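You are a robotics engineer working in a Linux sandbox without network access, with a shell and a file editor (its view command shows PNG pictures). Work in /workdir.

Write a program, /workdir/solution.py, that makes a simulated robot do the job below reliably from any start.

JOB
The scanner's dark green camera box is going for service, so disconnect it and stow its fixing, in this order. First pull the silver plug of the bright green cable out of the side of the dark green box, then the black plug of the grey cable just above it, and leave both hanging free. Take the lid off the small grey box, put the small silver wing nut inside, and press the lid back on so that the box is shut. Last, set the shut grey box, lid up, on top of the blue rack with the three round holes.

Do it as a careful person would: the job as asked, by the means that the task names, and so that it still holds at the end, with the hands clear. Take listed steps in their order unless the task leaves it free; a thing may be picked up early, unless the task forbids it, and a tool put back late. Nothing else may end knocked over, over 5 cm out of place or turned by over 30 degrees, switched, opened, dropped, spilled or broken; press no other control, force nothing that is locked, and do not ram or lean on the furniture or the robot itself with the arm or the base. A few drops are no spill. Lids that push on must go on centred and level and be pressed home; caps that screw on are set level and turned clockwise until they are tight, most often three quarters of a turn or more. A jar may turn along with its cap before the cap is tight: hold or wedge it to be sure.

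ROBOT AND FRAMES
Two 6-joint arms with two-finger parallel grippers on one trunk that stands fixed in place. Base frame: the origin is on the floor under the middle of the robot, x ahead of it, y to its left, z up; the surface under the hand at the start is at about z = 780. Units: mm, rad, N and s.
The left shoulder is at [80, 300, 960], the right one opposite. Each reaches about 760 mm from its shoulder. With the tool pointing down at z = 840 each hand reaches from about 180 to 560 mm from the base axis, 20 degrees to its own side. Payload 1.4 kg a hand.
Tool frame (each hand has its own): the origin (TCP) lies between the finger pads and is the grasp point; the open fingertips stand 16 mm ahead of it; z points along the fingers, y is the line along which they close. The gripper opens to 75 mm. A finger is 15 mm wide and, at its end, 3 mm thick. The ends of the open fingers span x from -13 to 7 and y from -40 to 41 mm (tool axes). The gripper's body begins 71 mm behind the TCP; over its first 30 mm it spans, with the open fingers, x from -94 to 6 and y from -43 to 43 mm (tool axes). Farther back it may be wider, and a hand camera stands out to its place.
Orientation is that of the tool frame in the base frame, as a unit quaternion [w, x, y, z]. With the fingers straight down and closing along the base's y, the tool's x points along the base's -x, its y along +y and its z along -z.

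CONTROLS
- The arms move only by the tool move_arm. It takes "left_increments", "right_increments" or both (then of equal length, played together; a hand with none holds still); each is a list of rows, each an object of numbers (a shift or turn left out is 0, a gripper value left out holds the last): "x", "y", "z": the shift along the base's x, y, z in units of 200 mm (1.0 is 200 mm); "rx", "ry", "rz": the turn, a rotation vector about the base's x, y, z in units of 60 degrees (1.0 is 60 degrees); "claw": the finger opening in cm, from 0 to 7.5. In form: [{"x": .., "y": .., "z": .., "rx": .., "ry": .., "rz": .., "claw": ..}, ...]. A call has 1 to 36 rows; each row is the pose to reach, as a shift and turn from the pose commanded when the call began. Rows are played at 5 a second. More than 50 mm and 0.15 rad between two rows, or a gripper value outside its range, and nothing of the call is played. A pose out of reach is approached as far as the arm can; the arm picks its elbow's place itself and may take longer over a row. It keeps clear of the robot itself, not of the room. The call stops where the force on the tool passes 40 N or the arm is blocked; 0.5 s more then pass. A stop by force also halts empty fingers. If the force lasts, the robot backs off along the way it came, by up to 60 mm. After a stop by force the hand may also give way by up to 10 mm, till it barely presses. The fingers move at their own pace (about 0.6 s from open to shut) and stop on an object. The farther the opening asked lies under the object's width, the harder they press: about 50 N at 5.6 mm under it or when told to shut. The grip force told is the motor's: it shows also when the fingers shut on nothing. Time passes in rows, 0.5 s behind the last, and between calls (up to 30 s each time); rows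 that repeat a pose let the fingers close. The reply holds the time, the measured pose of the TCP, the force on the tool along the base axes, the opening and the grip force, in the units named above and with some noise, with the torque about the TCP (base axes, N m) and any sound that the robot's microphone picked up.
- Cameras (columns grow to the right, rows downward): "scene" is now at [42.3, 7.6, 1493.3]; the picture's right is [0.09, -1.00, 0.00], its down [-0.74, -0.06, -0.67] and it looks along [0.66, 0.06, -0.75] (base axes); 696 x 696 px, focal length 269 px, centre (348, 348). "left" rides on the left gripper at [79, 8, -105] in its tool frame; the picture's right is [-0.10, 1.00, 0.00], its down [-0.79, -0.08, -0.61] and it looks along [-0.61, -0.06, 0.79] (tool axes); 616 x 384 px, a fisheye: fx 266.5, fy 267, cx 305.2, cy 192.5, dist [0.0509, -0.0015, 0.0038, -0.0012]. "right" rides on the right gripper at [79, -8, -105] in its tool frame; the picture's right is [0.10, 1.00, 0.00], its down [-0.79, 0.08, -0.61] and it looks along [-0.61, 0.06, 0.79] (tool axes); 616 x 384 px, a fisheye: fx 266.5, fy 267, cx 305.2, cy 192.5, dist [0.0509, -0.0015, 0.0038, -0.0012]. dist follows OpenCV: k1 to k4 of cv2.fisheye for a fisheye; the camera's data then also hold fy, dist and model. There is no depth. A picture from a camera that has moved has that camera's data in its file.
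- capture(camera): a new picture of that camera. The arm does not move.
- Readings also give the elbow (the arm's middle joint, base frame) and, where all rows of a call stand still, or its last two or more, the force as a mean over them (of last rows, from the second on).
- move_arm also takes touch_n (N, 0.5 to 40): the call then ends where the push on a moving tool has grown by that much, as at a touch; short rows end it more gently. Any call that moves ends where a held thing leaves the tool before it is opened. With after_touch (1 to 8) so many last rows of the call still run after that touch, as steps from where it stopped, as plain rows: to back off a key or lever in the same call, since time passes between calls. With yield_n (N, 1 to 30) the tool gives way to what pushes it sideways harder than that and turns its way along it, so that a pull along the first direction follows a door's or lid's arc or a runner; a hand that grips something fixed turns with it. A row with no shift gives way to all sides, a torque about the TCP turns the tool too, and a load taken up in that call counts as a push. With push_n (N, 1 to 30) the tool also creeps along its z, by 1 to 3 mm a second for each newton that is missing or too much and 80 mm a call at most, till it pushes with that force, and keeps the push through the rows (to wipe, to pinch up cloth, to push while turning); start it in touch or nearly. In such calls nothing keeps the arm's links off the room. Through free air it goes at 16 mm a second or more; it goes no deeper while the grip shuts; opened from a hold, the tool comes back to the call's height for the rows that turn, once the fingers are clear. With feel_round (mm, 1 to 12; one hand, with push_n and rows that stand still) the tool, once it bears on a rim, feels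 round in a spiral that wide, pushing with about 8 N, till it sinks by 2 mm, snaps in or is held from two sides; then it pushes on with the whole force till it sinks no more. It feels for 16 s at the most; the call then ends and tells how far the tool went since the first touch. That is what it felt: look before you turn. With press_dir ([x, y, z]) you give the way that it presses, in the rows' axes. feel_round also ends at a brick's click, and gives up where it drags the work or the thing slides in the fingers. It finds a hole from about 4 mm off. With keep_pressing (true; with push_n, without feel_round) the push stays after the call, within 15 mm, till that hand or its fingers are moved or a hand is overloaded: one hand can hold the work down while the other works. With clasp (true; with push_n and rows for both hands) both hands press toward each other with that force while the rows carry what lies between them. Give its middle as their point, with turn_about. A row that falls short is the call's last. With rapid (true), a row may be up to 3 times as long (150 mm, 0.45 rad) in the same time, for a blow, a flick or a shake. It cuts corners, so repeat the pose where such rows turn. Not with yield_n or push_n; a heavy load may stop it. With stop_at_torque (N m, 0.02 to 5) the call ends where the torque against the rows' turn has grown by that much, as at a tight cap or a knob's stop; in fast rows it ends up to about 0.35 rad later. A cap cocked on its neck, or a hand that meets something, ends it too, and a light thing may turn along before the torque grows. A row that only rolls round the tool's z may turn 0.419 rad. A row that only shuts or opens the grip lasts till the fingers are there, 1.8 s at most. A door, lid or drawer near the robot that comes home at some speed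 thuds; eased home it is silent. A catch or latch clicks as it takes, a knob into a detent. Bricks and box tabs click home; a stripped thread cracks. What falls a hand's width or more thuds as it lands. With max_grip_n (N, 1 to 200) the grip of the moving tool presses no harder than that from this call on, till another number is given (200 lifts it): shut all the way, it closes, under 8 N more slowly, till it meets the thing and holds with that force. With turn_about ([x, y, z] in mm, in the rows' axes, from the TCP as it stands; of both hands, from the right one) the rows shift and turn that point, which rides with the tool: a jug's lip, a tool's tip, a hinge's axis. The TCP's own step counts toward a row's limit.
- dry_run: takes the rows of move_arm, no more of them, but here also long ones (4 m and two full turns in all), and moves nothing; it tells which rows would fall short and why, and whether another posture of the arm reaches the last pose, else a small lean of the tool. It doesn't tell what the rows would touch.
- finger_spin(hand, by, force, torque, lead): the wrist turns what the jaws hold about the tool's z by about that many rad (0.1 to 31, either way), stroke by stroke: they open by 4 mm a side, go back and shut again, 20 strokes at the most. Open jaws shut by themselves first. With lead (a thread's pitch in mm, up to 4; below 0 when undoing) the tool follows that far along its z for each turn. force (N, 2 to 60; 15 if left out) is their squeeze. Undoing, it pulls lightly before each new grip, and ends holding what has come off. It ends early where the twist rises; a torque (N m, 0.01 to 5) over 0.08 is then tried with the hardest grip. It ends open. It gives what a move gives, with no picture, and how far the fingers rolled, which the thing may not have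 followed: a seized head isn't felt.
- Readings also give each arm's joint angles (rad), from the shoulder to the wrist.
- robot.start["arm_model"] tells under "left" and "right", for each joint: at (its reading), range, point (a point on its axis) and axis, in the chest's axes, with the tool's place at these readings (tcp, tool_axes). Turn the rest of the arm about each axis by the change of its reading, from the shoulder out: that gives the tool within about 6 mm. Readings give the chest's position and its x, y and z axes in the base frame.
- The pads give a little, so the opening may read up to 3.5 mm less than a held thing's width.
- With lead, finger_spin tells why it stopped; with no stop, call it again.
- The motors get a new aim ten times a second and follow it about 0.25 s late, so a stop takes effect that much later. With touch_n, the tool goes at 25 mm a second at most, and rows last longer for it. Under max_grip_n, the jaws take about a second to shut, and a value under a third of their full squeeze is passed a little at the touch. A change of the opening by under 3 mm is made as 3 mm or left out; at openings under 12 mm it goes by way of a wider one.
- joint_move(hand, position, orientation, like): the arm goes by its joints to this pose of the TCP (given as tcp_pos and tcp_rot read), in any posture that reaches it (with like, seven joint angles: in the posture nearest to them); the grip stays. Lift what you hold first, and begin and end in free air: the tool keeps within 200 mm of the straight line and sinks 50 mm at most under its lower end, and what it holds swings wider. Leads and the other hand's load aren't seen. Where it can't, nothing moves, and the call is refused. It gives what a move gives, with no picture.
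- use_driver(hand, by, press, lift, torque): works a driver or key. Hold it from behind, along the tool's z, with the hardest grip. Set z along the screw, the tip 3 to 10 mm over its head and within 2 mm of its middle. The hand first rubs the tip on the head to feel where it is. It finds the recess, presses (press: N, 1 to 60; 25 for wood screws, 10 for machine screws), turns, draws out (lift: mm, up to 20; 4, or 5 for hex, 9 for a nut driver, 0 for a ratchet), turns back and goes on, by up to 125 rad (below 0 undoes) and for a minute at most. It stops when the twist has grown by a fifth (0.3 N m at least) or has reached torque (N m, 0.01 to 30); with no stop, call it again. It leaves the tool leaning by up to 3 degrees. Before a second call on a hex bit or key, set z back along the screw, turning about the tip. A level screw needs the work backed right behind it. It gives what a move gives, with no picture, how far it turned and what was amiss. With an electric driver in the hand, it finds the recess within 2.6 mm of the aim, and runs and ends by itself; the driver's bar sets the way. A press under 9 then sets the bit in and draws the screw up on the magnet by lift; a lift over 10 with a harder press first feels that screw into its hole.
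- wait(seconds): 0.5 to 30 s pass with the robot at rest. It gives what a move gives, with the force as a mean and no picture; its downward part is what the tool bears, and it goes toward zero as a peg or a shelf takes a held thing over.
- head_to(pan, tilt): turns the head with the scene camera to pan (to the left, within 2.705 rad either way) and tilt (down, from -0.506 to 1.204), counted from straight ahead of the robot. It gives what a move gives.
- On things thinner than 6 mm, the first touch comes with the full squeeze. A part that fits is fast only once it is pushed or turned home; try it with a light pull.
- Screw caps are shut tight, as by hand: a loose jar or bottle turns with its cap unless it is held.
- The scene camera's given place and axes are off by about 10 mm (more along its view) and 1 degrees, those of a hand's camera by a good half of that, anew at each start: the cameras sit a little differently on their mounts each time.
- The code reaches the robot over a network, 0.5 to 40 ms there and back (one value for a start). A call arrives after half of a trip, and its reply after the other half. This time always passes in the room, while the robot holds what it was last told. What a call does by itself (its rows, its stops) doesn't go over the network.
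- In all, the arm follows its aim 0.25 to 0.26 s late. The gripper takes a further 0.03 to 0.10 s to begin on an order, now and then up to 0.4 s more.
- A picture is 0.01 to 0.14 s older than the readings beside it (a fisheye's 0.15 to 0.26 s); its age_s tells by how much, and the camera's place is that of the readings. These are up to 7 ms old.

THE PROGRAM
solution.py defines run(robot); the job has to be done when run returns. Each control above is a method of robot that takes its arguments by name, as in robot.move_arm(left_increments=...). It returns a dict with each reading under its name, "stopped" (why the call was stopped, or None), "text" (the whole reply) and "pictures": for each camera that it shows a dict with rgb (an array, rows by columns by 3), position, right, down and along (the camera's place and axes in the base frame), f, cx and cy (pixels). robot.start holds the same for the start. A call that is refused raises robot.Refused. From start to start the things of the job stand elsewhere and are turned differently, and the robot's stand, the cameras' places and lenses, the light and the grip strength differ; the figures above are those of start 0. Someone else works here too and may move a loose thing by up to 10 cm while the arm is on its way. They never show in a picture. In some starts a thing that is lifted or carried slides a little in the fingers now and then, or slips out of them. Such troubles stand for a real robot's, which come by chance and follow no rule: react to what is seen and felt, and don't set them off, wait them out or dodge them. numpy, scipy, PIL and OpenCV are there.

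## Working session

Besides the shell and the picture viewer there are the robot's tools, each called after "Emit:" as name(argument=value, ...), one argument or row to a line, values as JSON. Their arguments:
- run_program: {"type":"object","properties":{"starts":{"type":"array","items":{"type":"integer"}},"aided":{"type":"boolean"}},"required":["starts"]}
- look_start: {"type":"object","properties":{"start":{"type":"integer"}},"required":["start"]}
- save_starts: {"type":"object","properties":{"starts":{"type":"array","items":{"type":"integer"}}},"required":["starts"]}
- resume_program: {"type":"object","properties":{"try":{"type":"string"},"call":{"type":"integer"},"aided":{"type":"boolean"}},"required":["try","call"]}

Start 0 reads:
clock: 0.0
left_tcp_pos: [396.4, 297.6, 885.8]
left_tcp_rot: [-0.002, 0.004, 1.0, -0.003]
left_contact_force: [-0.1, -0.1, 0.6]
left_ft_torque: [0.02, 0.0, 0.0]
left_grip_width: 75.0
left_gripper_force: 0.0
left_joint angles: [0.005, 0.466, 0.0, 1.625, 1.052, 1.566, -0.003]
left_elbow: [199.0, 299.0, 1196.1]
right_tcp_pos: [399.0, -296.6, 884.5]
right_tcp_rot: [0.004, -0.004, 1.0, 0.005]
right_contact_force: [-0.4, 0.9, 0.9]
right_ft_torque: [-0.02, 0.01, 0.01]
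right_grip_width: 75.0
right_gripper_force: 0.1
right_joint angles: [0.005, 0.468, 0.0, 1.628, 1.038, 1.56, -0.003]
right_elbow: [199.0, -299.1, 1196.0]
chest position: [0.0, 0.1, 959.9]
chest axes: [[1.0, 0.0, 0.0], [0.0, 1.0, 0.0], [0.0, 0.0, 1.0]]
head pan, tilt: [0.086, 0.841]
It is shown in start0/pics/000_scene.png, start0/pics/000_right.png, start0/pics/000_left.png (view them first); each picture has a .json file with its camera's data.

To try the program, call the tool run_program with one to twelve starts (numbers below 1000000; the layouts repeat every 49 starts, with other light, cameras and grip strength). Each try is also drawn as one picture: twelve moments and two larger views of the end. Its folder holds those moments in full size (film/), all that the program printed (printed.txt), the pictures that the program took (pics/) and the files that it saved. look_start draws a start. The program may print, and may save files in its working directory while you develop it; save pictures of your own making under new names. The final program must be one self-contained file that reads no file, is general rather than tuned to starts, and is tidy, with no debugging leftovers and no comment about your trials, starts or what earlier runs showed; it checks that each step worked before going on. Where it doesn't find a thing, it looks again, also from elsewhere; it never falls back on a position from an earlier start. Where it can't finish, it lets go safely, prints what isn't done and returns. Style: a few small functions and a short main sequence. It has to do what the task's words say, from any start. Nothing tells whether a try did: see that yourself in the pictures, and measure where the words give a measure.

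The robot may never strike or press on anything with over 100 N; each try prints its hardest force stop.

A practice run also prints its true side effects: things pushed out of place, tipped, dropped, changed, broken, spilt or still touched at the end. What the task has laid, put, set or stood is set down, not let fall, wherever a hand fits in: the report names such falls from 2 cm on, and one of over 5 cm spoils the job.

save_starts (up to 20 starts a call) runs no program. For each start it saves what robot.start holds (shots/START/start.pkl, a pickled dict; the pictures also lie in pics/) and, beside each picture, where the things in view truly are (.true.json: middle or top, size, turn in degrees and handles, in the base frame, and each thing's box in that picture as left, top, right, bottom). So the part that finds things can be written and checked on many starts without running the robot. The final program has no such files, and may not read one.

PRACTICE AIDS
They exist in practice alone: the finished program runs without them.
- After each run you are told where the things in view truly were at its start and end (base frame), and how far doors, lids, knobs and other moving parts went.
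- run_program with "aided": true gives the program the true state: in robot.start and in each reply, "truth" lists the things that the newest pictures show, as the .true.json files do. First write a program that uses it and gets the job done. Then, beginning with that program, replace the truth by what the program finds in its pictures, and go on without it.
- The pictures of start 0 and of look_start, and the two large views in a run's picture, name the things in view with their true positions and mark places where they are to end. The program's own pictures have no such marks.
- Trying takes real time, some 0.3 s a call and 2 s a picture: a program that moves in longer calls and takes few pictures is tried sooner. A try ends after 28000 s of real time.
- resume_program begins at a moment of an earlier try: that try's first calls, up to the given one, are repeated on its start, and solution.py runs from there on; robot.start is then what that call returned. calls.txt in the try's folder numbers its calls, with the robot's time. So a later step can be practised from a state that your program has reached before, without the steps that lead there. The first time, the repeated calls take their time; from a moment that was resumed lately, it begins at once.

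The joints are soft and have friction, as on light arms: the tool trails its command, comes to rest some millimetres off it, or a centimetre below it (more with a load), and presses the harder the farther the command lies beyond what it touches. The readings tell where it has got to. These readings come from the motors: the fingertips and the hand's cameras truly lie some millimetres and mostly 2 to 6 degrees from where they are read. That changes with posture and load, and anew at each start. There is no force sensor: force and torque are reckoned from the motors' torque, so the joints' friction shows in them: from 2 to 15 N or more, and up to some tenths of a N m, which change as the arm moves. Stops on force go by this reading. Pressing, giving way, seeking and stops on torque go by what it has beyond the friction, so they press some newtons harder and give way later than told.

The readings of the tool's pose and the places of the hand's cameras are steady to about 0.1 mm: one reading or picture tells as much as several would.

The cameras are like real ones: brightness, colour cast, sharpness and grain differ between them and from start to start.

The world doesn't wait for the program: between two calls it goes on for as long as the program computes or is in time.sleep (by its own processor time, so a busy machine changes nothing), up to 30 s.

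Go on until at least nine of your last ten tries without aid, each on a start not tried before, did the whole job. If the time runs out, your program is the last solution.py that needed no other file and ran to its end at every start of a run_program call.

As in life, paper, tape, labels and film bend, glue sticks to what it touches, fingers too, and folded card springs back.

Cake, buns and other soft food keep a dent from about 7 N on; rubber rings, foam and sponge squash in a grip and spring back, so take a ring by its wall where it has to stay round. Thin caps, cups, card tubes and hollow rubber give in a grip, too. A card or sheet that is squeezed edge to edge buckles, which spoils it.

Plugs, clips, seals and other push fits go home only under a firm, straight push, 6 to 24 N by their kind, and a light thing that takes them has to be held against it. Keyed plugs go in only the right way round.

```bash
cd /workdir; ls -laR . | head -50; for f in start0/pics/*.json; do echo $f; cat $f; echo; done; nproc; free -g; python3 -c "import cv2, scipy, numpy; print(cv2.__version__, scipy.__version__, numpy.__version__)"
```

```text
.:
total 16
drwxr-xr-x  4 agent agent 4096 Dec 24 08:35 .
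drwxr-xr-x 22 root  root  4096 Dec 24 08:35 ..
drwxr-xr-x  2 agent agent 4096 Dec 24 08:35 pics
drwxr-xr-x  3 agent agent 4096 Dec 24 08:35 start0

./pics:
total 8
drwxr-xr-x 2 agent agent 4096 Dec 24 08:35 .
drwxr-xr-x 4 agent agent 4096 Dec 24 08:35 ..

./start0:
total 12
drwxr-xr-x 3 agent agent 4096 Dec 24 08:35 .
drwxr-xr-x 4 agent agent 4096 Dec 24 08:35 ..
drwxr-xr-x 2 agent agent 4096 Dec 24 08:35 pics

./start0/pics:
total 1280
drwxr-xr-x 2 agent agent   4096 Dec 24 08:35 .
drwxr-xr-x 3 agent agent   4096 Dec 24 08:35 ..
-rw-r--r-- 1 agent agent    274 Jan  1  1970 000_left.json
-rw-r--r-- 1 agent agent 289657 Jan  1  1970 000_left.png
-rw-r--r-- 1 agent agent    272 Jan  1  1970 000_right.json
-rw-r--r-- 1 agent agent 273428 Jan  1  1970 000_right.png
-rw-r--r-- 1 agent agent    193 Jan  1  1970 000_scene.json
-rw-r--r-- 1 agent agent 722180 Jan  1  1970 000_scene.png
start0/pics/000_left.json
{"position": [316.9, 306.7, 991.5], "right": [0.1063, 0.9943, -0.0044], "down": [0.7881, -0.0816, 0.6101], "along": [0.6062, -0.0684, -0.7923], "f": 266.5, "cx": 305.2, "cy": 192.5, "fy": 267.0, "dist": [0.0509, -0.0015, 0.0038, -0.0012], "model": "fisheye", "age_s": 0.218}
start0/pics/000_right.json
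{"position": [318.0, -306.0, 988.2], "right": [-0.1064, 0.9943, 0.0105], "down": [0.7813, 0.0771, 0.6193], "along": [0.615, 0.0742, -0.7851], "f": 266.5, "cx": 305.2, "cy": 192.5, "fy": 267.0, "dist": [0.0509, -0.0015, 0.0038, -0.0012], "model": "fisheye", "age_s": 0.244}
start0/pics/000_scene.json
{"position": [42.3, 7.6, 1493.3], "right": [0.0857, -0.9963, 0.0], "down": [-0.7426, -0.0639, -0.6667], "along": [0.6642, 0.0571, -0.7454], "f": 268.7, "cx": 348.0, "cy": 348.0, "age_s": 0.078}
2
               total        used        free      shared  buff/cache   available
Mem:               3           0           3           0           0           3
Swap:              0           0           0
4.12.0 1.16.1 2.3.5
```

View /workdir/start0/pics/000_scene.png

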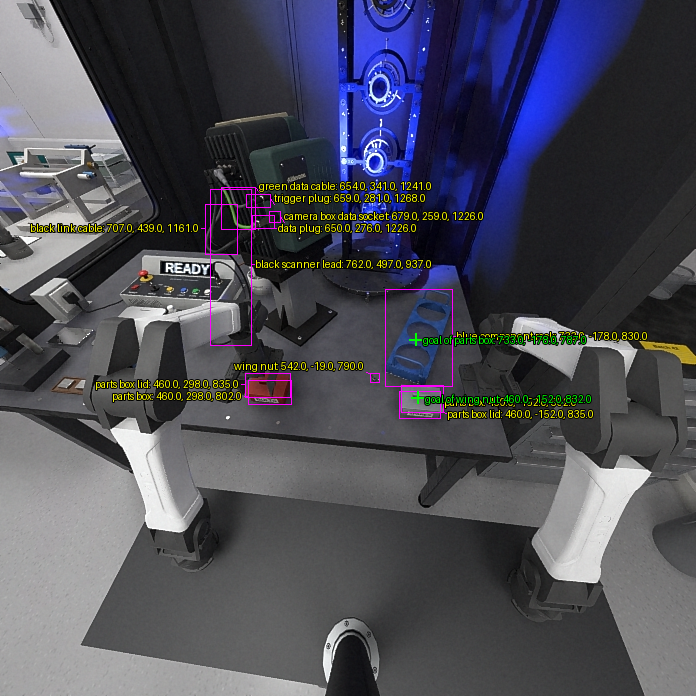

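View /workdir/start0/pics/000_right.png

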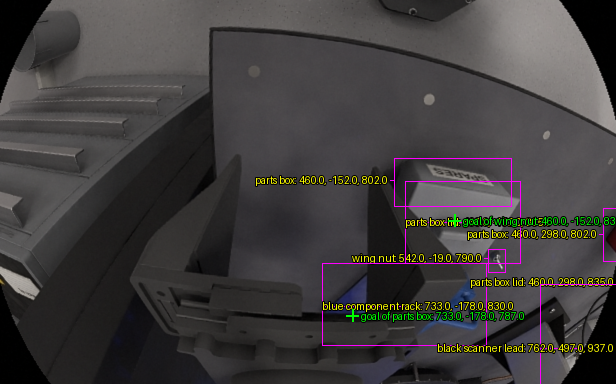

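View /workdir/start0/pics/000_left.png

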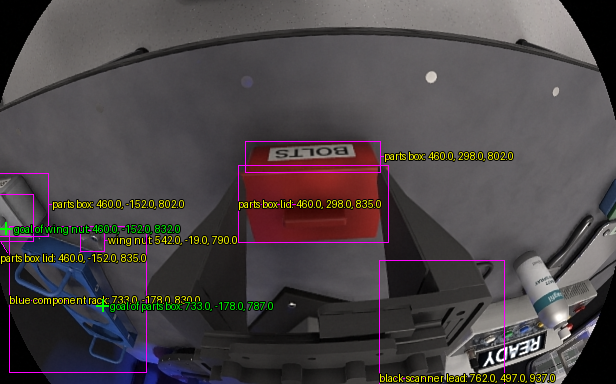

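Emit:
save_starts(
  starts=[0,1,2,3,4,5,6,7,8,9,10,11,12,13,14,15,16,17,18,19],
)

```text
shots/0: start.pkl, pics/000_scene.true.json, pics/000_right.true.json, pics/000_left.true.json
shots/1: start.pkl, pics/000_scene.true.json, pics/000_right.true.json, pics/000_left.true.json
shots/2: start.pkl, pics/000_scene.true.json, pics/000_right.true.json, pics/000_left.true.json
shots/3: start.pkl, pics/000_scene.true.json, pics/000_right.true.json, pics/000_left.true.json
shots/4: start.pkl, pics/000_scene.true.json, pics/000_right.true.json, pics/000_left.true.json
shots/5: start.pkl, pics/000_scene.true.json, pics/000_right.true.json, pics/000_left.true.json
shots/6: start.pkl, pics/000_scene.true.json, pics/000_right.true.json, pics/000_left.true.json
shots/7: start.pkl, pics/000_scene.true.json, pics/000_right.true.json, pics/000_left.true.json
shots/8: start.pkl, pics/000_scene.true.json, pics/000_right.true.json, pics/000_left.true.json
shots/9: start.pkl, pics/000_scene.true.json, pics/000_right.true.json, pics/000_left.true.json
shots/10: start.pkl, pics/000_scene.true.json, pics/000_right.true.json, pics/000_left.true.json
shots/11: start.pkl, pics/000_scene.true.json, pics/000_right.true.json, pics/000_left.true.json
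shots/12: start.pkl, pics/000_scene.true.json, pics/000_right.true.json, pics/000_left.true.json
shots/13: start.pkl, pics/000_scene.true.json, pics/000_right.true.json, pics/000_left.true.json
shots/14: start.pkl, pics/000_scene.true.json, pics/000_right.true.json, pics/000_left.true.json
shots/15: start.pkl, pics/000_scene.true.json, pics/000_right.true.json, pics/000_left.true.json
shots/16: start.pkl, pics/000_scene.true.json, pics/000_right.true.json, pics/000_left.true.json
shots/17: start.pkl, pics/000_scene.true.json, pics/000_right.true.json, pics/000_left.true.json
shots/18: start.pkl, pics/000_scene.true.json, pics/000_right.true.json, pics/000_left.true.json
shots/19: start.pkl, pics/000_scene.true.json, pics/000_right.true.json, pics/000_left.true.json
```

```bash
cd /workdir; ls shots/0 shots/0/pics; cat shots/0/pics/000_scene.true.json; echo; python3 -c "
import pickle
s=pickle.load(open('shots/0/start.pkl','rb'))
for k,v in s.items():
    if k=='pictures':
        for c,p in v.items(): print(c,{a:(b if a!='rgb' else b.shape) for a,b in p.items()})
    else: print(k,':',v)
"
```

```text
shots/0:
pics
start.pkl

shots/0/pics:
000_left.json
000_left.png
000_left.true.json
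000_right.json
000_right.png
000_right.true.json
000_scene.json
000_scene.png
000_scene.true.json
{"time_s": 0.0, "things": [{"name": "data plug", "centre": [650.0, 276.0, 1226.0], "size": [14.0, 14.0, 60.0], "yaw": -120.0, "tilt": 89, "foot_top_z": [1218.0, 1235.0], "box": [252, 215, 274, 228]}, {"name": "trigger plug", "centre": [659.0, 281.0, 1268.0], "size": [13.0, 13.0, 64.0], "yaw": -120.0, "tilt": 89, "foot_top_z": [1260.0, 1277.0], "box": [246, 194, 270, 207]}, {"name": "parts box", "centre": [460.0, -152.0, 802.0], "size": [110.0, 75.0, 45.0], "yaw": -90.0, "tilt": 0, "foot_top_z": [780.0, 825.0], "box": [399, 391, 440, 418]}, {"name": "wing nut", "centre": [542.0, -19.0, 790.0], "size": [38.0, 12.0, 19.0], "yaw": 50.0, "tilt": 0, "foot_top_z": [780.0, 799.0], "box": [370, 373, 379, 382]}, {"name": "blue component rack", "centre": [733.0, -178.0, 830.0], "size": [380.0, 132.0, 100.0], "yaw": 160.0, "tilt": 0, "foot_top_z": [780.0, 880.0], "handles": [[908.0, -241.0, 875.0], [558.0, -115.0, 875.0]], "box": [385, 289, 452, 386]}, {"name": "parts box lid", "centre": [460.0, 298.0, 835.0], "size": [114.0, 79.0, 20.0], "yaw": -90.0, "tilt": 0, "foot_top_z": [825.0, 845.0], "box": [245, 373, 290, 397]}, {"name": "parts box", "centre": [460.0, 298.0, 802.0], "size": [110.0, 75.0, 45.0], "yaw": -90.0, "tilt": 0, "foot_top_z": [780.0, 825.0], "box": [248, 380, 291, 404]}, {"name": "parts box lid", "centre": [460.0, -152.0, 835.0], "size": [114.0, 79.0, 20.0], "yaw": -90.0, "tilt": 0, "foot_top_z": [825.0, 845.0], "box": [401, 385, 443, 412]}, {"name": "black scanner lead", "centre": [762.0, 497.0, 937.0], "corners": [[928.0, 555.0, 863.0], [928.0, 651.0, 907.0], [638.0, 573.0, 790.0], [615.0, 400.0, 1195.0]], "top_z": 1263.0, "box": [210, 189, 251, 345]}, {"name": "black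 link cable", "centre": [707.0, 439.0, 1161.0], "corners": [[784.0, 430.0, 1207.0], [703.0, 471.0, 1150.0], [666.0, 439.0, 1131.0], [689.0, 384.0, 1152.0]], "top_z": 1208.0, "box": [205, 204, 237, 254]}, {"name": "green data cable", "centre": [654.0, 341.0, 1241.0], "corners": [[711.0, 385.0, 1274.0], [711.0, 385.0, 1274.0], [610.0, 306.0, 1228.0], [624.0, 291.0, 1227.0]], "top_z": 1274.0, "box": [221, 187, 255, 229]}, {"name": "camera box data socket", "centre": [679.0, 259.0, 1226.0], "moves": "slides", "axis": [-0.87, 0.5, 0.02], "now": -0.0, "shut_open": [0.0, 0.0], "box": [269, 211, 280, 222]}]}
stopped : None
text : clock: 0.0
left_tcp_pos: [396.4, 297.6, 885.8]
left_tcp_rot: [-0.002, 0.004, 1.0, -0.003]
left_contact_force: [-0.1, -0.1, 0.6]
left_ft_torque: [0.02, 0.0, 0.0]
left_grip_width: 75.0
left_gripper_force: 0.0
left_joint angles: [0.005, 0.466, 0.0, 1.625, 1.052, 1.566, -0.003]
left_elbow: [199.0, 299.0, 1196.1]
right_tcp_pos: [399.0, -296.6, 884.5]
right_tcp_rot: [0.004, -0.004, 1.0, 0.005]
right_contact_force: [-0.4, 0.9, 0.9]
right_ft_torque: [-0.02, 0.01, 0.01]
right_grip_width: 75.0
right_gripper_force: 0.1
right_joint angles: [0.005, 0.468, 0.0, 1.628, 1.038, 1.56, -0.003]
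right_elbow: [199.0, -299.1, 1196.0]
chest position: [0.0, 0.1, 959.9]
chest axes: [[1.0, 0.0, 0.0], [0.0, 1.0, 0.0], [0.0, 0.0, 1.0]]
head pan, tilt: [0.086, 0.841]
clock : 0.0
left_tcp_pos : [396.4, 297.6, 885.8]
left_tcp_rot : [-0.002, 0.004, 1.0, -0.003]
left_contact_force : [-0.1, -0.1, 0.6]
left_ft_torque : [0.02, 0.0, 0.0]
left_grip_width : 75.0
left_gripper_force : 0.0
left_joint angles : [0.005, 0.466, 0.0, 1.625, 1.052, 1.566, -0.003]
left_elbow : [199.0, 299.0, 1196.1]
right_tcp_pos : [399.0, -296.6, 884.5]
right_tcp_rot : [0.004, -0.004, 1.0, 0.005]
right_contact_force : [-0.4, 0.9, 0.9]
right_ft_torque : [-0.02, 0.01, 0.01]
right_grip_width : 75.0
right_gripper_force : 0.1
right_joint angles : [0.005, 0.468, 0.0, 1.628, 1.038, 1.56, -0.003]
right_elbow : [199.0, -299.1, 1196.0]
chest position : [0.0, 0.1, 959.9]
chest axes : [[1.0, 0.0, 0.0], [0.0, 1.0, 0.0], [0.0, 0.0, 1.0]]
head pan, tilt : [0.086, 0.841]
scene {'position': array([  42.3,    7.6, 1493.3]), 'right': array([ 0.0857, -0.9963,  0.    ]), 'down': array([-0.7426, -0.0639, -0.6667]), 'along': array([ 0.6642,  0.0571, -0.7454]), 'f': 268.7, 'cx': 348.0, 'cy': 348.0, 'age_s': 0.078, 'rgb': (696, 696, 3)}
right {'position': array([ 318. , -306. ,  988.2]), 'right': array([-0.1064,  0.9943,  0.0105]), 'down': array([0.7813, 0.0771, 0.6193]), 'along': array([ 0.615 ,  0.0742, -0.7851]), 'f': 266.5, 'cx': 305.2, 'cy': 192.5, 'fy': 267.0, 'dist': array([ 0.0509, -0.0015,  0.0038, -0.0012]), 'model': 'fisheye', 'age_s': 0.244, 'rgb': (384, 616, 3)}
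left {'position': array([316.9, 306.7, 991.5]), 'right': array([ 0.1063,  0.9943, -0.0044]), 'down': array([ 0.7881, -0.0816,  0.6101]), 'along': array([ 0.6062, -0.0684, -0.7923]), 'f': 266.5, 'cx': 305.2, 'cy': 192.5, 'fy': 267.0, 'dist': array([ 0.0509, -0.0015,  0.0038, -0.0012]), 'model': 'fisheye', 'age_s': 0.218, 'rgb': (384, 616, 3)}
arm_model : {'left': {'at': [0.00489, 0.466, 0.0, 1.62577, 1.05261, 1.56608, -0.00419], 'range': [[-2.58309, 3.01942], [-1.53589, 2.05949], [0.0, 0.0], [0.03491, 3.05433], [-1.53589, 1.53589], [0.03491, 3.10669], [-2.05949, 2.05949]], 'point': [[60.0, 300.0, -40.9], [80.0, 299.9, 0.0], [80.0, 299.9, 0.0], [198.6, 299.3, 235.9], [441.0, 298.1, 166.0], [480.3, 297.9, 91.9], [440.7, 298.0, 56.7]], 'axis': [[0.0, 0.0, -1.0], [0.0049, 1.0, 0.0], [0.0, 0.0, 0.0], [0.0049, 1.0, 0.0], [0.0049, 1.0, 0.0], [1.0, -0.0049, -0.0027], [0.0028, 0.0048, 1.0]], 'slides': [False, False, False, False, False, False, False], 'tcp': [396.3, 297.7, -74.2], 'tool_axes': [[-1.0, 0.0091, 0.0027], [0.0091, 0.9999, -0.0048], [-0.0028, -0.0048, -1.0]]}, 'right': {'at': [0.00541, 0.46705, 0.0, 1.62752, 1.03882, 1.55998, -0.00349], 'range': [[-2.58309, 3.01942], [-1.53589, 2.05949], [0.0, 0.0], [0.03491, 3.05433], [-1.53589, 1.53589], [0.03491, 3.10669], [-2.05949, 2.05949]], 'point': [[60.0, -300.0, -40.9], [80.0, -299.9, 0.0], [80.0, -299.9, 0.0], [198.9, -299.2, 235.7], [441.0, -297.9, 165.1], [481.1, -297.8, 91.4], [441.9, -297.6, 55.8]], 'axis': [[0.0, 0.0, 1.0], [-0.0053, 1.0, 0.0], [0.0, 0.0, 0.0], [-0.0053, 1.0, 0.0], [-0.0053, 1.0, 0.0], [-1.0, -0.0053, -0.0082], [0.0081, 0.0109, -0.9999]], 'slides': [False, False, False, False, False, False, False], 'tcp': [399.0, -296.5, -75.5], 'tool_axes': [[-0.9999, -0.0088, -0.0082], [-0.0089, 0.9999, 0.0109], [0.0081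, 0.0109, -0.9999]]}}
```

View /workdir/shots/0/pics/000_scene.png

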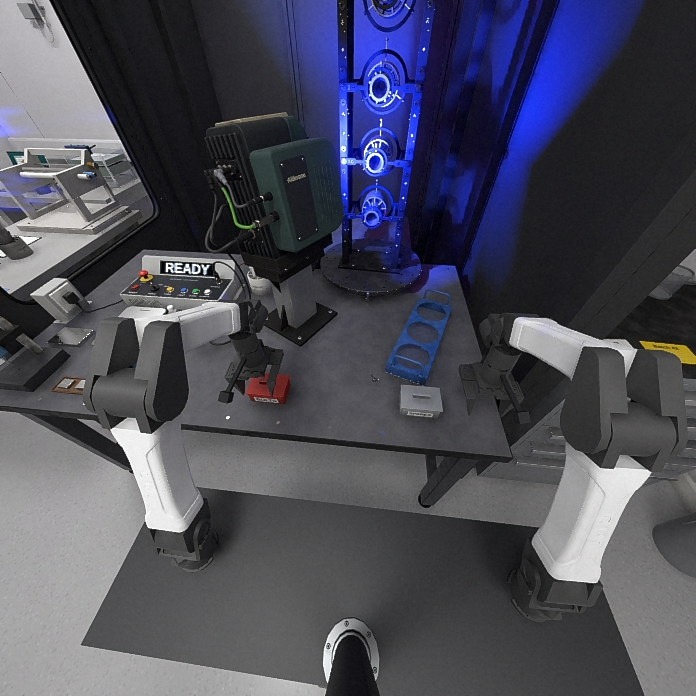

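Emit:
save_starts(
  starts=[20,21,22,23,24,25,26,27,28,29,30,31,32,33,34],
)

```text
shots/20: start.pkl, pics/000_scene.true.json, pics/000_right.true.json, pics/000_left.true.json
shots/21: start.pkl, pics/000_scene.true.json, pics/000_right.true.json, pics/000_left.true.json
shots/22: start.pkl, pics/000_scene.true.json, pics/000_right.true.json, pics/000_left.true.json
shots/23: start.pkl, pics/000_scene.true.json, pics/000_right.true.json, pics/000_left.true.json
shots/24: start.pkl, pics/000_scene.true.json, pics/000_right.true.json, pics/000_left.true.json
shots/25: start.pkl, pics/000_scene.true.json, pics/000_right.true.json, pics/000_left.true.json
shots/26: start.pkl, pics/000_scene.true.json, pics/000_right.true.json, pics/000_left.true.json
shots/27: start.pkl, pics/000_scene.true.json, pics/000_right.true.json, pics/000_left.true.json
shots/28: start.pkl, pics/000_scene.true.json, pics/000_right.true.json, pics/000_left.true.json
shots/29: start.pkl, pics/000_scene.true.json, pics/000_right.true.json, pics/000_left.true.json
shots/30: start.pkl, pics/000_scene.true.json, pics/000_right.true.json, pics/000_left.true.json
shots/31: start.pkl, pics/000_scene.true.json, pics/000_right.true.json, pics/000_left.true.json
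shots/32: start.pkl, pics/000_scene.true.json, pics/000_right.true.json, pics/000_left.true.json
shots/33: start.pkl, pics/000_scene.true.json, pics/000_right.true.json, pics/000_left.true.json
shots/34: start.pkl, pics/000_scene.true.json, pics/000_right.true.json, pics/000_left.true.json
```

```bash
cd /workdir; mkdir -p dev; cat > dev/tab.py <<'E'
import json,pickle,glob,os
for i in sorted(int(x) for x in os.listdir('shots')):
    s=pickle.load(open(f'shots/{i}/start.pkl','rb'))
    t=json.load(open(f'shots/{i}/pics/000_scene.true.json'))['things']
    print(i, s['head pan, tilt'], s['left_tcp_pos'], s['right_tcp_pos'], s['chest position'], s['pictures']['scene']['f'])
    print('   ', ' | '.join(f"{x['name']} {[int(c) for c in x['centre']]} {x.get('yaw','')}" for x in sorted(t,key=lambda x:x['name']) if x['name'] in('data plug','trigger plug','parts box','wing nut','blue component rack')))
E
python3 dev/tab.py
```

```text
0 [0.086, 0.841] [396.4, 297.6, 885.8] [399.0, -296.6, 884.5] [0.0, 0.1, 959.9] 268.7
    blue component rack [733, -178, 830] 160.0 | data plug [650, 276, 1226] -120.0 | parts box [460, -152, 802] -90.0 | parts box [460, 298, 802] -90.0 | trigger plug [659, 281, 1268] -120.0 | wing nut [542, -19, 790] 50.0
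1 [0.11, 0.78] [396.1, 297.7, 885.6] [396.7, -299.9, 884.1] [-0.2, -0.1, 959.9] 319.6
    blue component rack [591, -80, 830] 110.0 | data plug [600, 226, 1226] -120.0 | parts box [348, -50, 802] -90.0 | parts box [348, 400, 802] -90.0 | trigger plug [609, 231, 1268] -120.0 | wing nut [393, 142, 790] -44.0
2 [-0.007, 0.819] [398.9, 301.1, 884.8] [397.8, -299.2, 884.4] [0.1, -0.2, 959.9] 324.8
    blue component rack [780, -261, 830] -153.0 | data plug [650, 226, 1226] -120.0 | parts box [460, -205, 802] -90.0 | parts box [460, 245, 802] -90.0 | trigger plug [659, 231, 1268] -120.0 | wing nut [472, -71, 790] 54.0
3 [-0.086, 0.791] [399.4, 297.9, 885.4] [397.3, -300.1, 884.2] [-0.1, 0.1, 959.9] 274.2
    blue component rack [706, -293, 830] 90.0 | data plug [700, 176, 1226] -120.0 | parts box [461, -100, 802] -90.0 | parts box [461, 350, 802] -90.0 | trigger plug [709, 181, 1268] -120.0 | wing nut [568, 76, 790] -82.0
4 [-0.045, 0.744] [396.4, 297.3, 885.5] [395.7, -298.9, 884.0] [0.0, 0.1, 959.9] 273.8
    blue component rack [667, -184, 830] -14.0 | data plug [650, 276, 1226] -120.0 | parts box [460, 32, 802] -90.0 | parts box [460, 482, 802] -90.0 | trigger plug [659, 281, 1268] -120.0 | wing nut [447, 193, 790] 170.0
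5 [-0.044, 0.646] [396.6, 297.5, 884.9] [396.9, -298.6, 884.1] [-0.1, -0.1, 959.9] 270.3
    blue component rack [831, -197, 830] 125.0 | data plug [700, 276, 1226] -120.0 | parts box [550, 0, 802] -90.0 | parts box [550, 450, 802] -90.0 | trigger plug [709, 281, 1268] -120.0
6 [0.199, 0.707] [399.7, 300.7, 885.6] [393.7, -302.0, 884.4] [-0.0, 0.1, 960.2] 283.1
    blue component rack [640, -4, 830] 78.0 | data plug [650, 276, 1226] -120.0 | parts box [460, 119, 802] -90.0 | parts box [460, 569, 802] -90.0 | trigger plug [659, 281, 1268] -120.0 | wing nut [493, 251, 790] -93.0
7 [-0.093, 0.78] [395.3, 297.6, 889.3] [397.5, -300.0, 884.6] [0.0, -0.1, 960.0] 311.9
    blue component rack [700, -155, 830] -137.0 | data plug [650, 176, 1226] -120.0 | parts box [460, -22, 802] -90.0 | parts box [460, 428, 802] -90.0 | trigger plug [659, 181, 1268] -120.0 | wing nut [461, 128, 790] 7.0
8 [-0.059, 0.81] [397.2, 298.2, 885.2] [397.3, -299.1, 883.9] [-0.1, 0.1, 960.1] 333.6
    blue component rack [714, -304, 830] -58.0 | data plug [650, 176, 1226] -120.0 | parts box [460, -247, 802] -90.0 | parts box [460, 203, 802] -90.0 | trigger plug [659, 181, 1268] -120.0 | wing nut [594, -49, 790] -77.0
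9 [0.054, 0.803] [397.9, 297.8, 885.6] [398.9, -299.7, 884.4] [0.1, 0.1, 960.0] 356.9
    blue component rack [739, -214, 830] -92.0 | data plug [550, 226, 1226] -120.0 | parts box [439, -50, 802] -90.0 | parts box [439, 400, 802] -90.0 | trigger plug [559, 231, 1268] -120.0 | wing nut [432, 56, 790] 63.0
10 [-0.059, 0.796] [396.7, 298.0, 885.0] [397.8, -299.3, 884.4] [-0.0, 0.0, 960.1] 335.8
    blue component rack [663, -185, 830] -127.0 | data plug [600, 176, 1226] -120.0 | parts box [327, -100, 802] -90.0 | parts box [327, 350, 802] -90.0 | trigger plug [609, 181, 1268] -120.0 | wing nut [363, 79, 790] -44.0
11 [0.173, 0.675] [394.7, 300.4, 893.8] [398.0, -300.0, 884.2] [-0.0, 0.1, 960.0] 291.8
    blue component rack [743, -9, 830] 135.0 | data plug [650, 276, 1226] -120.0 | parts box [460, 81, 802] -90.0 | parts box [460, 531, 802] -90.0 | trigger plug [659, 281, 1268] -120.0 | wing nut [558, 258, 790] -45.0
12 [0.143, 0.778] [393.8, 297.4, 893.0] [396.3, -299.9, 884.4] [-0.0, -0.3, 960.0] 329.4
    blue component rack [777, -280, 830] -70.0 | data plug [650, 226, 1226] -120.0 | parts box [460, -164, 802] -90.0 | parts box [460, 286, 802] -90.0 | trigger plug [659, 231, 1268] -120.0 | wing nut [504, -88, 790] 180.0
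13 [-0.595, 0.705] [398.3, 299.9, 884.3] [397.8, -302.5, 884.1] [-0.1, 0.0, 960.0] 294.2
    blue component rack [511, -663, 830] 47.0 | data plug [655, -335, 1226] -165.0 | parts box [366, -436, 802] -135.0 | parts box [684, -118, 802] -135.0 | trigger plug [665, -338, 1268] -165.0 | wing nut [477, -320, 790] -57.0
14 [0.066, 0.656] [397.7, 297.3, 885.5] [397.7, -299.6, 884.6] [0.2, -0.2, 959.9] 341.8
    blue component rack [662, -203, 830] 4.0 | data plug [650, 226, 1226] -120.0 | parts box [499, -50, 802] -90.0 | parts box [499, 400, 802] -90.0 | trigger plug [659, 231, 1268] -120.0 | wing nut [524, 103, 790] -93.0
15 [-0.089, 0.728] [398.0, 297.7, 884.9] [398.6, -299.3, 884.1] [0.1, -0.2, 960.1] 294.4
    blue component rack [652, -109, 830] 144.0 | data plug [650, 176, 1226] -120.0 | parts box [383, -100, 802] -90.0 | parts box [383, 350, 802] -90.0 | trigger plug [659, 181, 1268] -120.0 | wing nut [385, 89, 790] 133.0
16 [0.073, 0.817] [396.0, 297.1, 887.9] [396.1, -299.9, 884.0] [0.0, -0.0, 960.0] 318.6
    blue component rack [717, -244, 830] 74.0 | data plug [650, 276, 1226] -120.0 | parts box [460, -136, 802] -90.0 | parts box [460, 314, 802] -90.0 | trigger plug [659, 281, 1268] -120.0 | wing nut [518, -110, 790] 90.0
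17 [-0.127, 0.721] [397.1, 297.9, 885.1] [397.9, -299.0, 884.3] [-0.1, 0.0, 960.2] 342.0
    blue component rack [656, -324, 830] -16.0 | data plug [650, 176, 1226] -120.0 | parts box [499, -100, 802] -90.0 | parts box [499, 350, 802] -90.0 | trigger plug [659, 181, 1268] -120.0 | wing nut [458, 69, 790] 92.0
18 [0.028, 0.829] [396.5, 298.0, 884.9] [397.1, -297.6, 884.0] [-0.2, 0.1, 960.1] 287.1
    blue component rack [759, -278, 830] -23.0 | data plug [650, 276, 1226] -120.0 | parts box [460, -137, 802] -90.0 | parts box [460, 313, 802] -90.0 | trigger plug [659, 281, 1268] -120.0 | wing nut [479, -23, 790] -46.0
19 [-0.01, 0.712] [394.1, 298.0, 892.2] [398.0, -299.9, 884.4] [0.1, 0.2, 959.8] 344.7
    blue component rack [741, -227, 830] -12.0 | data plug [650, 176, 1226] -120.0 | parts box [408, -100, 802] -90.0 | parts box [408, 350, 802] -90.0 | trigger plug [659, 181, 1268] -120.0 | wing nut [498, 12, 790] 23.0
20 [-0.087, 0.789] [396.2, 297.2, 888.7] [306.5, -299.1, 884.5] [-0.2, 0.1, 960.0] 295.7
    blue component rack [580, -332, 830] -3.0 | data plug [650, 226, 1226] -120.0 | parts box [460, -183, 802] -90.0 | parts box [460, 267, 802] -90.0 | trigger plug [659, 231, 1268] -120.0 | wing nut [383, -77, 790] -152.0
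21 [0.077, 0.684] [398.7, 297.9, 885.2] [397.9, -299.1, 884.0] [-0.0, 0.1, 960.0] 344.2
    blue component rack [662, -191, 830] -93.0 | data plug [650, 276, 1226] -120.0 | parts box [460, -151, 802] -90.0 | parts box [460, 299, 802] -90.0 | trigger plug [659, 281, 1268] -120.0 | wing nut [504, -5, 790] -150.0
22 [-0.033, 0.764] [398.0, 301.2, 885.2] [397.9, -298.5, 884.4] [0.2, -0.1, 960.0] 274.5
    blue component rack [667, -91, 830] 147.0 | data plug [600, 226, 1226] -120.0 | parts box [348, -50, 802] -90.0 | parts box [348, 400, 802] -90.0 | trigger plug [609, 231, 1268] -120.0 | wing nut [436, 153, 790] -160.0
23 [-0.03, 0.705] [398.2, 298.0, 884.7] [395.5, -300.0, 884.4] [0.0, 0.0, 959.9] 293.9
    blue component rack [708, -67, 830] 107.0 | data plug [600, 226, 1226] -120.0 | parts box [495, -50, 802] -90.0 | parts box [495, 400, 802] -90.0 | trigger plug [609, 231, 1268] -120.0 | wing nut [425, 24, 790] -55.0
24 [-0.049, 0.81] [395.9, 298.1, 887.2] [398.5, -299.1, 884.5] [0.0, -0.1, 960.2] 345.4
    blue component rack [642, -211, 830] -72.0 | data plug [650, 226, 1226] -120.0 | parts box [460, 37, 802] -90.0 | parts box [460, 487, 802] -90.0 | trigger plug [659, 231, 1268] -120.0 | wing nut [427, 215, 790] -81.0
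25 [-0.056, 0.796] [398.0, 297.3, 885.3] [399.2, -299.7, 884.6] [0.2, 0.2, 960.0] 344.3
    blue component rack [689, -47, 830] 113.0 | data plug [700, 226, 1226] -120.0 | parts box [476, -50, 802] -90.0 | parts box [476, 400, 802] -90.0 | trigger plug [709, 231, 1268] -120.0 | wing nut [472, 77, 790] 3.0
26 [0.105, 0.773] [398.5, 297.4, 885.6] [398.0, -299.4, 884.7] [0.1, 0.1, 960.1] 302.2
    blue component rack [732, -121, 830] -67.0 | data plug [650, 226, 1226] -120.0 | parts box [460, 55, 802] -90.0 | parts box [460, 505, 802] -90.0 | trigger plug [659, 231, 1268] -120.0 | wing nut [494, 146, 790] 166.0
27 [-0.016, 0.824] [398.7, 298.8, 885.4] [397.6, -299.6, 884.3] [0.1, -0.0, 960.0] 316.0
    blue component rack [569, -143, 830] 119.0 | data plug [600, 226, 1226] -120.0 | parts box [332, -50, 802] -90.0 | parts box [332, 400, 802] -90.0 | trigger plug [609, 231, 1268] -120.0 | wing nut [310, 147, 790] -72.0
28 [0.141, 0.705] [396.6, 297.8, 884.6] [396.9, -297.1, 884.3] [0.0, 0.1, 960.2] 299.7
    blue component rack [733, -139, 830] -106.0 | data plug [650, 276, 1226] -120.0 | parts box [488, 0, 802] -90.0 | parts box [488, 450, 802] -90.0 | trigger plug [659, 281, 1268] -120.0 | wing nut [519, 135, 790] -16.0
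29 [0.668, 0.787] [398.5, 299.9, 884.7] [398.0, -299.9, 884.3] [-0.1, 0.1, 960.0] 334.3
    blue component rack [735, 352, 830] 42.0 | data plug [335, 655, 1226] -75.0 | parts box [419, 348, 802] -45.0 | trigger plug [338, 665, 1268] -75.0 | wing nut [296, 419, 790] -110.0
30 [0.063, 0.808] [396.6, 298.3, 885.3] [398.3, -298.2, 884.4] [-0.0, 0.0, 959.9] 263.1
    blue component rack [716, -156, 830] -119.0 | data plug [650, 226, 1226] -120.0 | parts box [460, 72, 802] -90.0 | parts box [460, 522, 802] -90.0 | trigger plug [659, 231, 1268] -120.0 | wing nut [409, 160, 790] 158.0
31 [0.122, 0.782] [397.1, 297.1, 885.2] [398.5, -298.9, 884.6] [0.2, 0.2, 959.9] 277.2
    blue component rack [639, -178, 830] 172.0 | data plug [700, 226, 1226] -120.0 | parts box [510, 21, 802] -90.0 | parts box [510, 471, 802] -90.0 | trigger plug [709, 231, 1268] -120.0 | wing nut [599, 234, 790] -140.0
32 [0.187, 0.798] [396.6, 298.9, 884.7] [399.2, -298.6, 884.2] [0.2, 0.2, 959.9] 271.5
    blue component rack [648, -63, 830] -103.0 | data plug [650, 226, 1226] -120.0 | parts box [403, -50, 802] -90.0 | parts box [403, 400, 802] -90.0 | trigger plug [659, 231, 1268] -120.0 | wing nut [481, 75, 790] -72.0
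33 [-0.002, 0.745] [397.9, 297.5, 885.3] [398.3, -299.4, 884.5] [-0.2, 0.1, 960.0] 330.2
    blue component rack [776, -206, 830] 171.0 | data plug [700, 226, 1226] -120.0 | parts box [510, 22, 802] -90.0 | parts box [510, 472, 802] -90.0 | trigger plug [709, 231, 1268] -120.0 | wing nut [426, 230, 790] 151.0
34 [-0.11, 0.705] [397.1, 300.6, 886.1] [398.0, -300.4, 885.2] [0.2, 0.1, 960.0] 305.4
    blue component rack [565, -302, 830] 23.0 | data plug [600, 226, 1226] -120.0 | parts box [410, -80, 802] -90.0 | parts box [410, 370, 802] -90.0 | trigger plug [609, 231, 1268] -120.0 | wing nut [479, 134, 790] 164.0
```

```bash
cd /workdir; python3 -c "
from PIL import Image
ims=[Image.open(f'shots/{i}/pics/000_scene.png') for i in (13,29,5,20)]
W=Image.new('RGB',(1392,1392))
for k,i in enumerate(ims): W.paste(i,(696*(k%2),696*(k//2)))
W.save('pics/m1.png')
im=Image.open('shots/0/pics/000_scene.png').crop((180,100,380,300)).resize((1000,1000),Image.LANCZOS); im.save('pics/z1.png')
"
```

```text
(no output)
```

View /workdir/pics/m1.png

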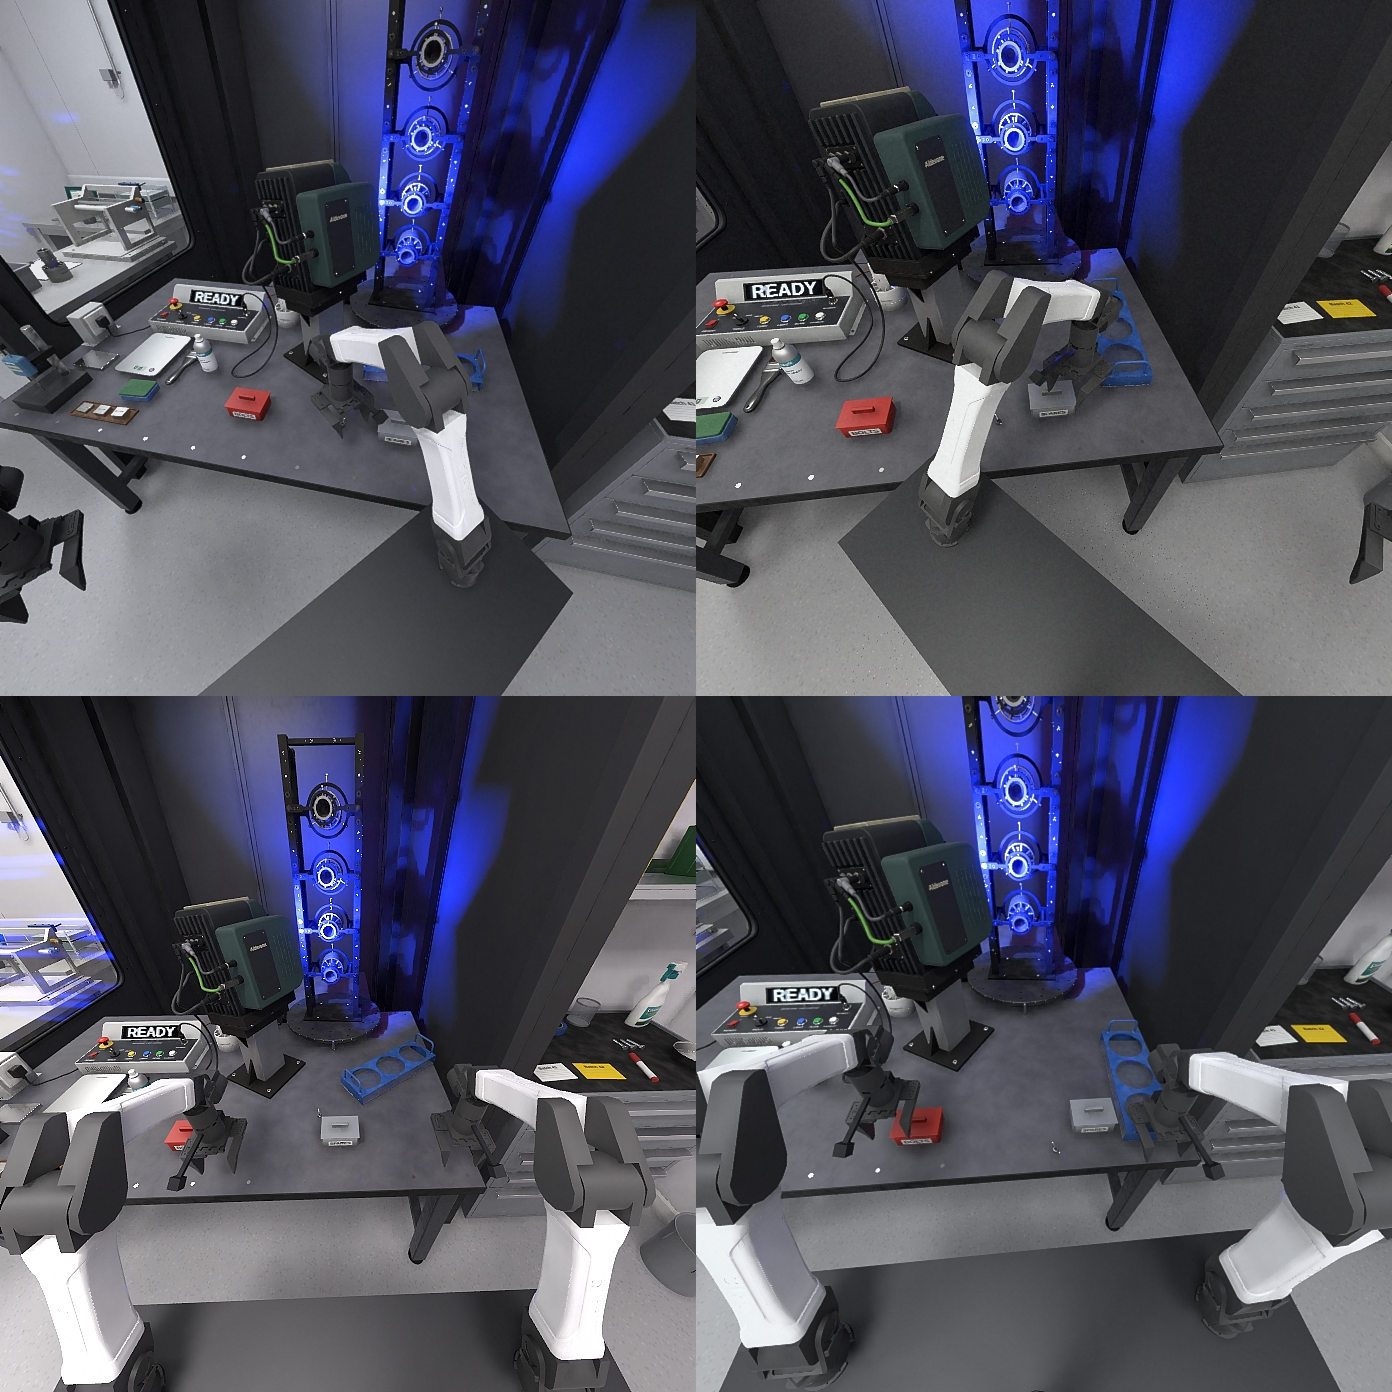

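View /workdir/pics/z1.png

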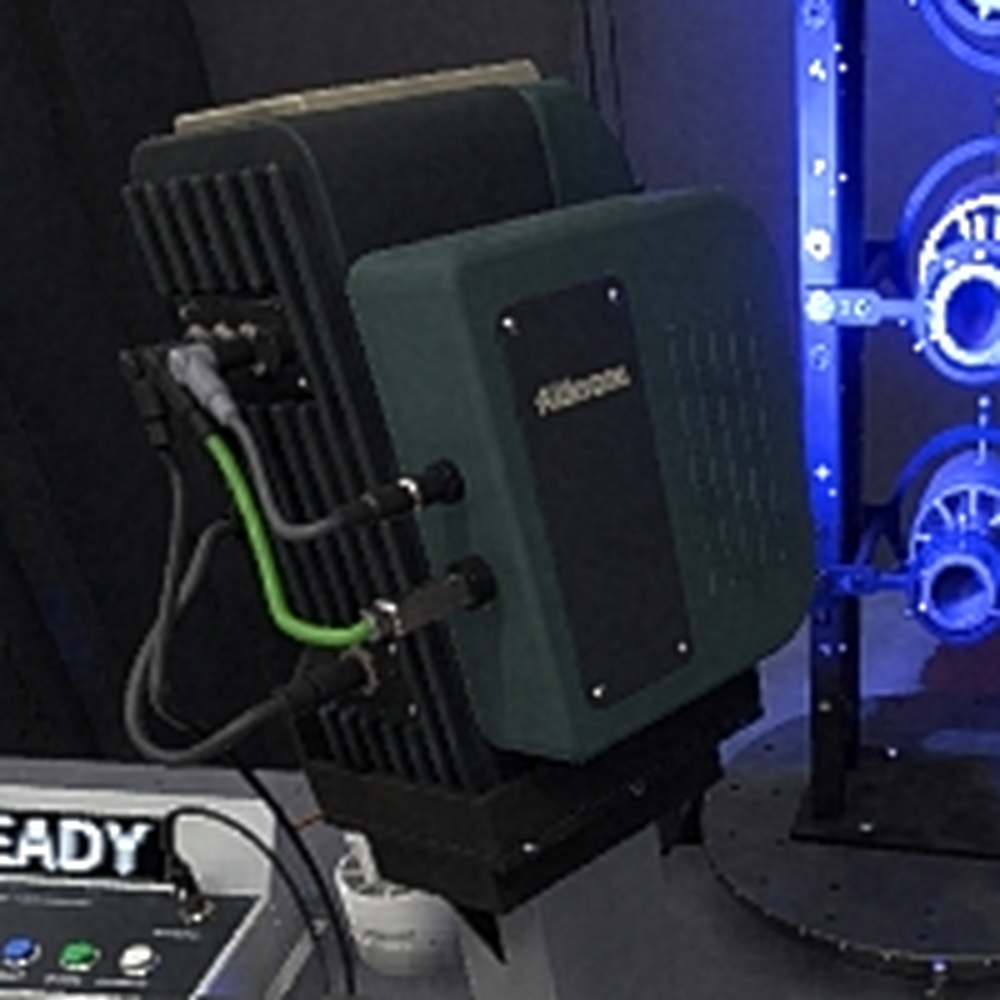

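```bash
cd /workdir; cat > dev/kin.py <<'E'
import numpy as np, pickle
from scipy.spatial.transform import Rotation as Rot
from scipy.optimize import least_squares
class Kin:
    def __init__(s, m, chest):
        k=[0,1,3,4,5,6]
        s.at=np.array(m['at'])[k]; s.rng=np.array(m['range'])[k]
        s.pt=np.array(m['point'])[k]+chest; s.ax=np.array(m['axis'])[k]; s.ax/=np.linalg.norm(s.ax,axis=1)[:,None]
        s.tcp=np.array(m['tcp'])+chest; s.R=Rot.from_matrix(np.array(m['tool_axes']).T).as_matrix()
    def fk(s,q,full=False):
        R=np.eye(3); t=np.zeros(3); P=[];A=[]
        Rs=Rot.from_rotvec(s.ax*(q-s.at)[:,None]).as_matrix()
        for i in range(6):
            P.append(R@s.pt[i]+t);A.append(R@s.ax[i])
            t=t+R@(s.pt[i]-Rs[i]@s.pt[i]); R=R@Rs[i]
        if full: return R@s.tcp+t,R@s.R,np.array(P),np.array(A)
        return R@s.tcp+t,R@s.R
    def ik(s,p,R,q=None,margin=0.03):
        q=(s.at if q is None else q).copy()
        for it in range(60):
            pp,RR,P,A=s.fk(q,True)
            e=np.r_[(p-pp)/300,Rot.from_matrix(R@RR.T).as_rotvec()]
            if np.linalg.norm(e)<1e-3: return q,True
            J=np.vstack([np.cross(A,pp-P).T/300,A.T])
            d=np.linalg.solve(J.T@J+1e-3*np.eye(6),J.T@e)
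            q=np.clip(q+d*min(1,0.4/np.abs(d).max()),s.rng[:,0]+margin,s.rng[:,1]-margin)
        return q,False
def tool(yaw,lean,roll=0):
    return Rot.from_euler('z',yaw,degrees=True).as_matrix()@Rot.from_euler('y',180-lean,degrees=True).as_matrix()@Rot.from_euler('z',roll,degrees=True).as_matrix()
if __name__=='__main__':
    s=pickle.load(open('/workdir/shots/0/start.pkl','rb'))
    K=Kin(s['arm_model']['right'],np.array(s['chest position']))
    for z in (790,840,900,950):
      for lean in (0,15,30,45,55,65,75,90):
        ok=[x for x in range(150,860,10) if K.ik(np.array([x,-300,z]),tool(0,lean))[1]]
        print(z,lean,ok[0]-60,ok[-1]-60)
E
python3 dev/kin.py
```

```text
790 0 90 480
790 15 100 550
790 30 180 610
790 45 250 670
790 55 290 700
790 65 330 730
790 75 440 750
790 90 580 760
840 0 90 470
840 15 90 540
840 30 90 600
840 45 210 660
840 55 270 700
840 65 310 730
840 75 370 750
840 90 550 770
900 0 90 450
900 15 90 520
900 30 90 580
900 45 120 650
900 55 170 690
900 65 270 720
900 75 330 750
900 90 480 770
950 0 90 410
950 15 90 500
950 30 90 560
950 45 90 630
950 55 140 680
950 65 190 710
950 75 220 740
950 90 350 770
```

```bash
cd /workdir; python3 -c "
from PIL import Image
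ims=[Image.open(f'shots/{i}/pics/000_{c}.png').resize((924,576),Image.LANCZOS) for i,c in ((0,'left'),(8,'right'),(29,'left'),(20,'right'))]
W=Image.new('RGB',(1848,1152))
for k,i in enumerate(ims): W.paste(i,(924*(k%2),576*(k//2)))
W.save('pics/m1.png')
"
```

```text
(no output)
```

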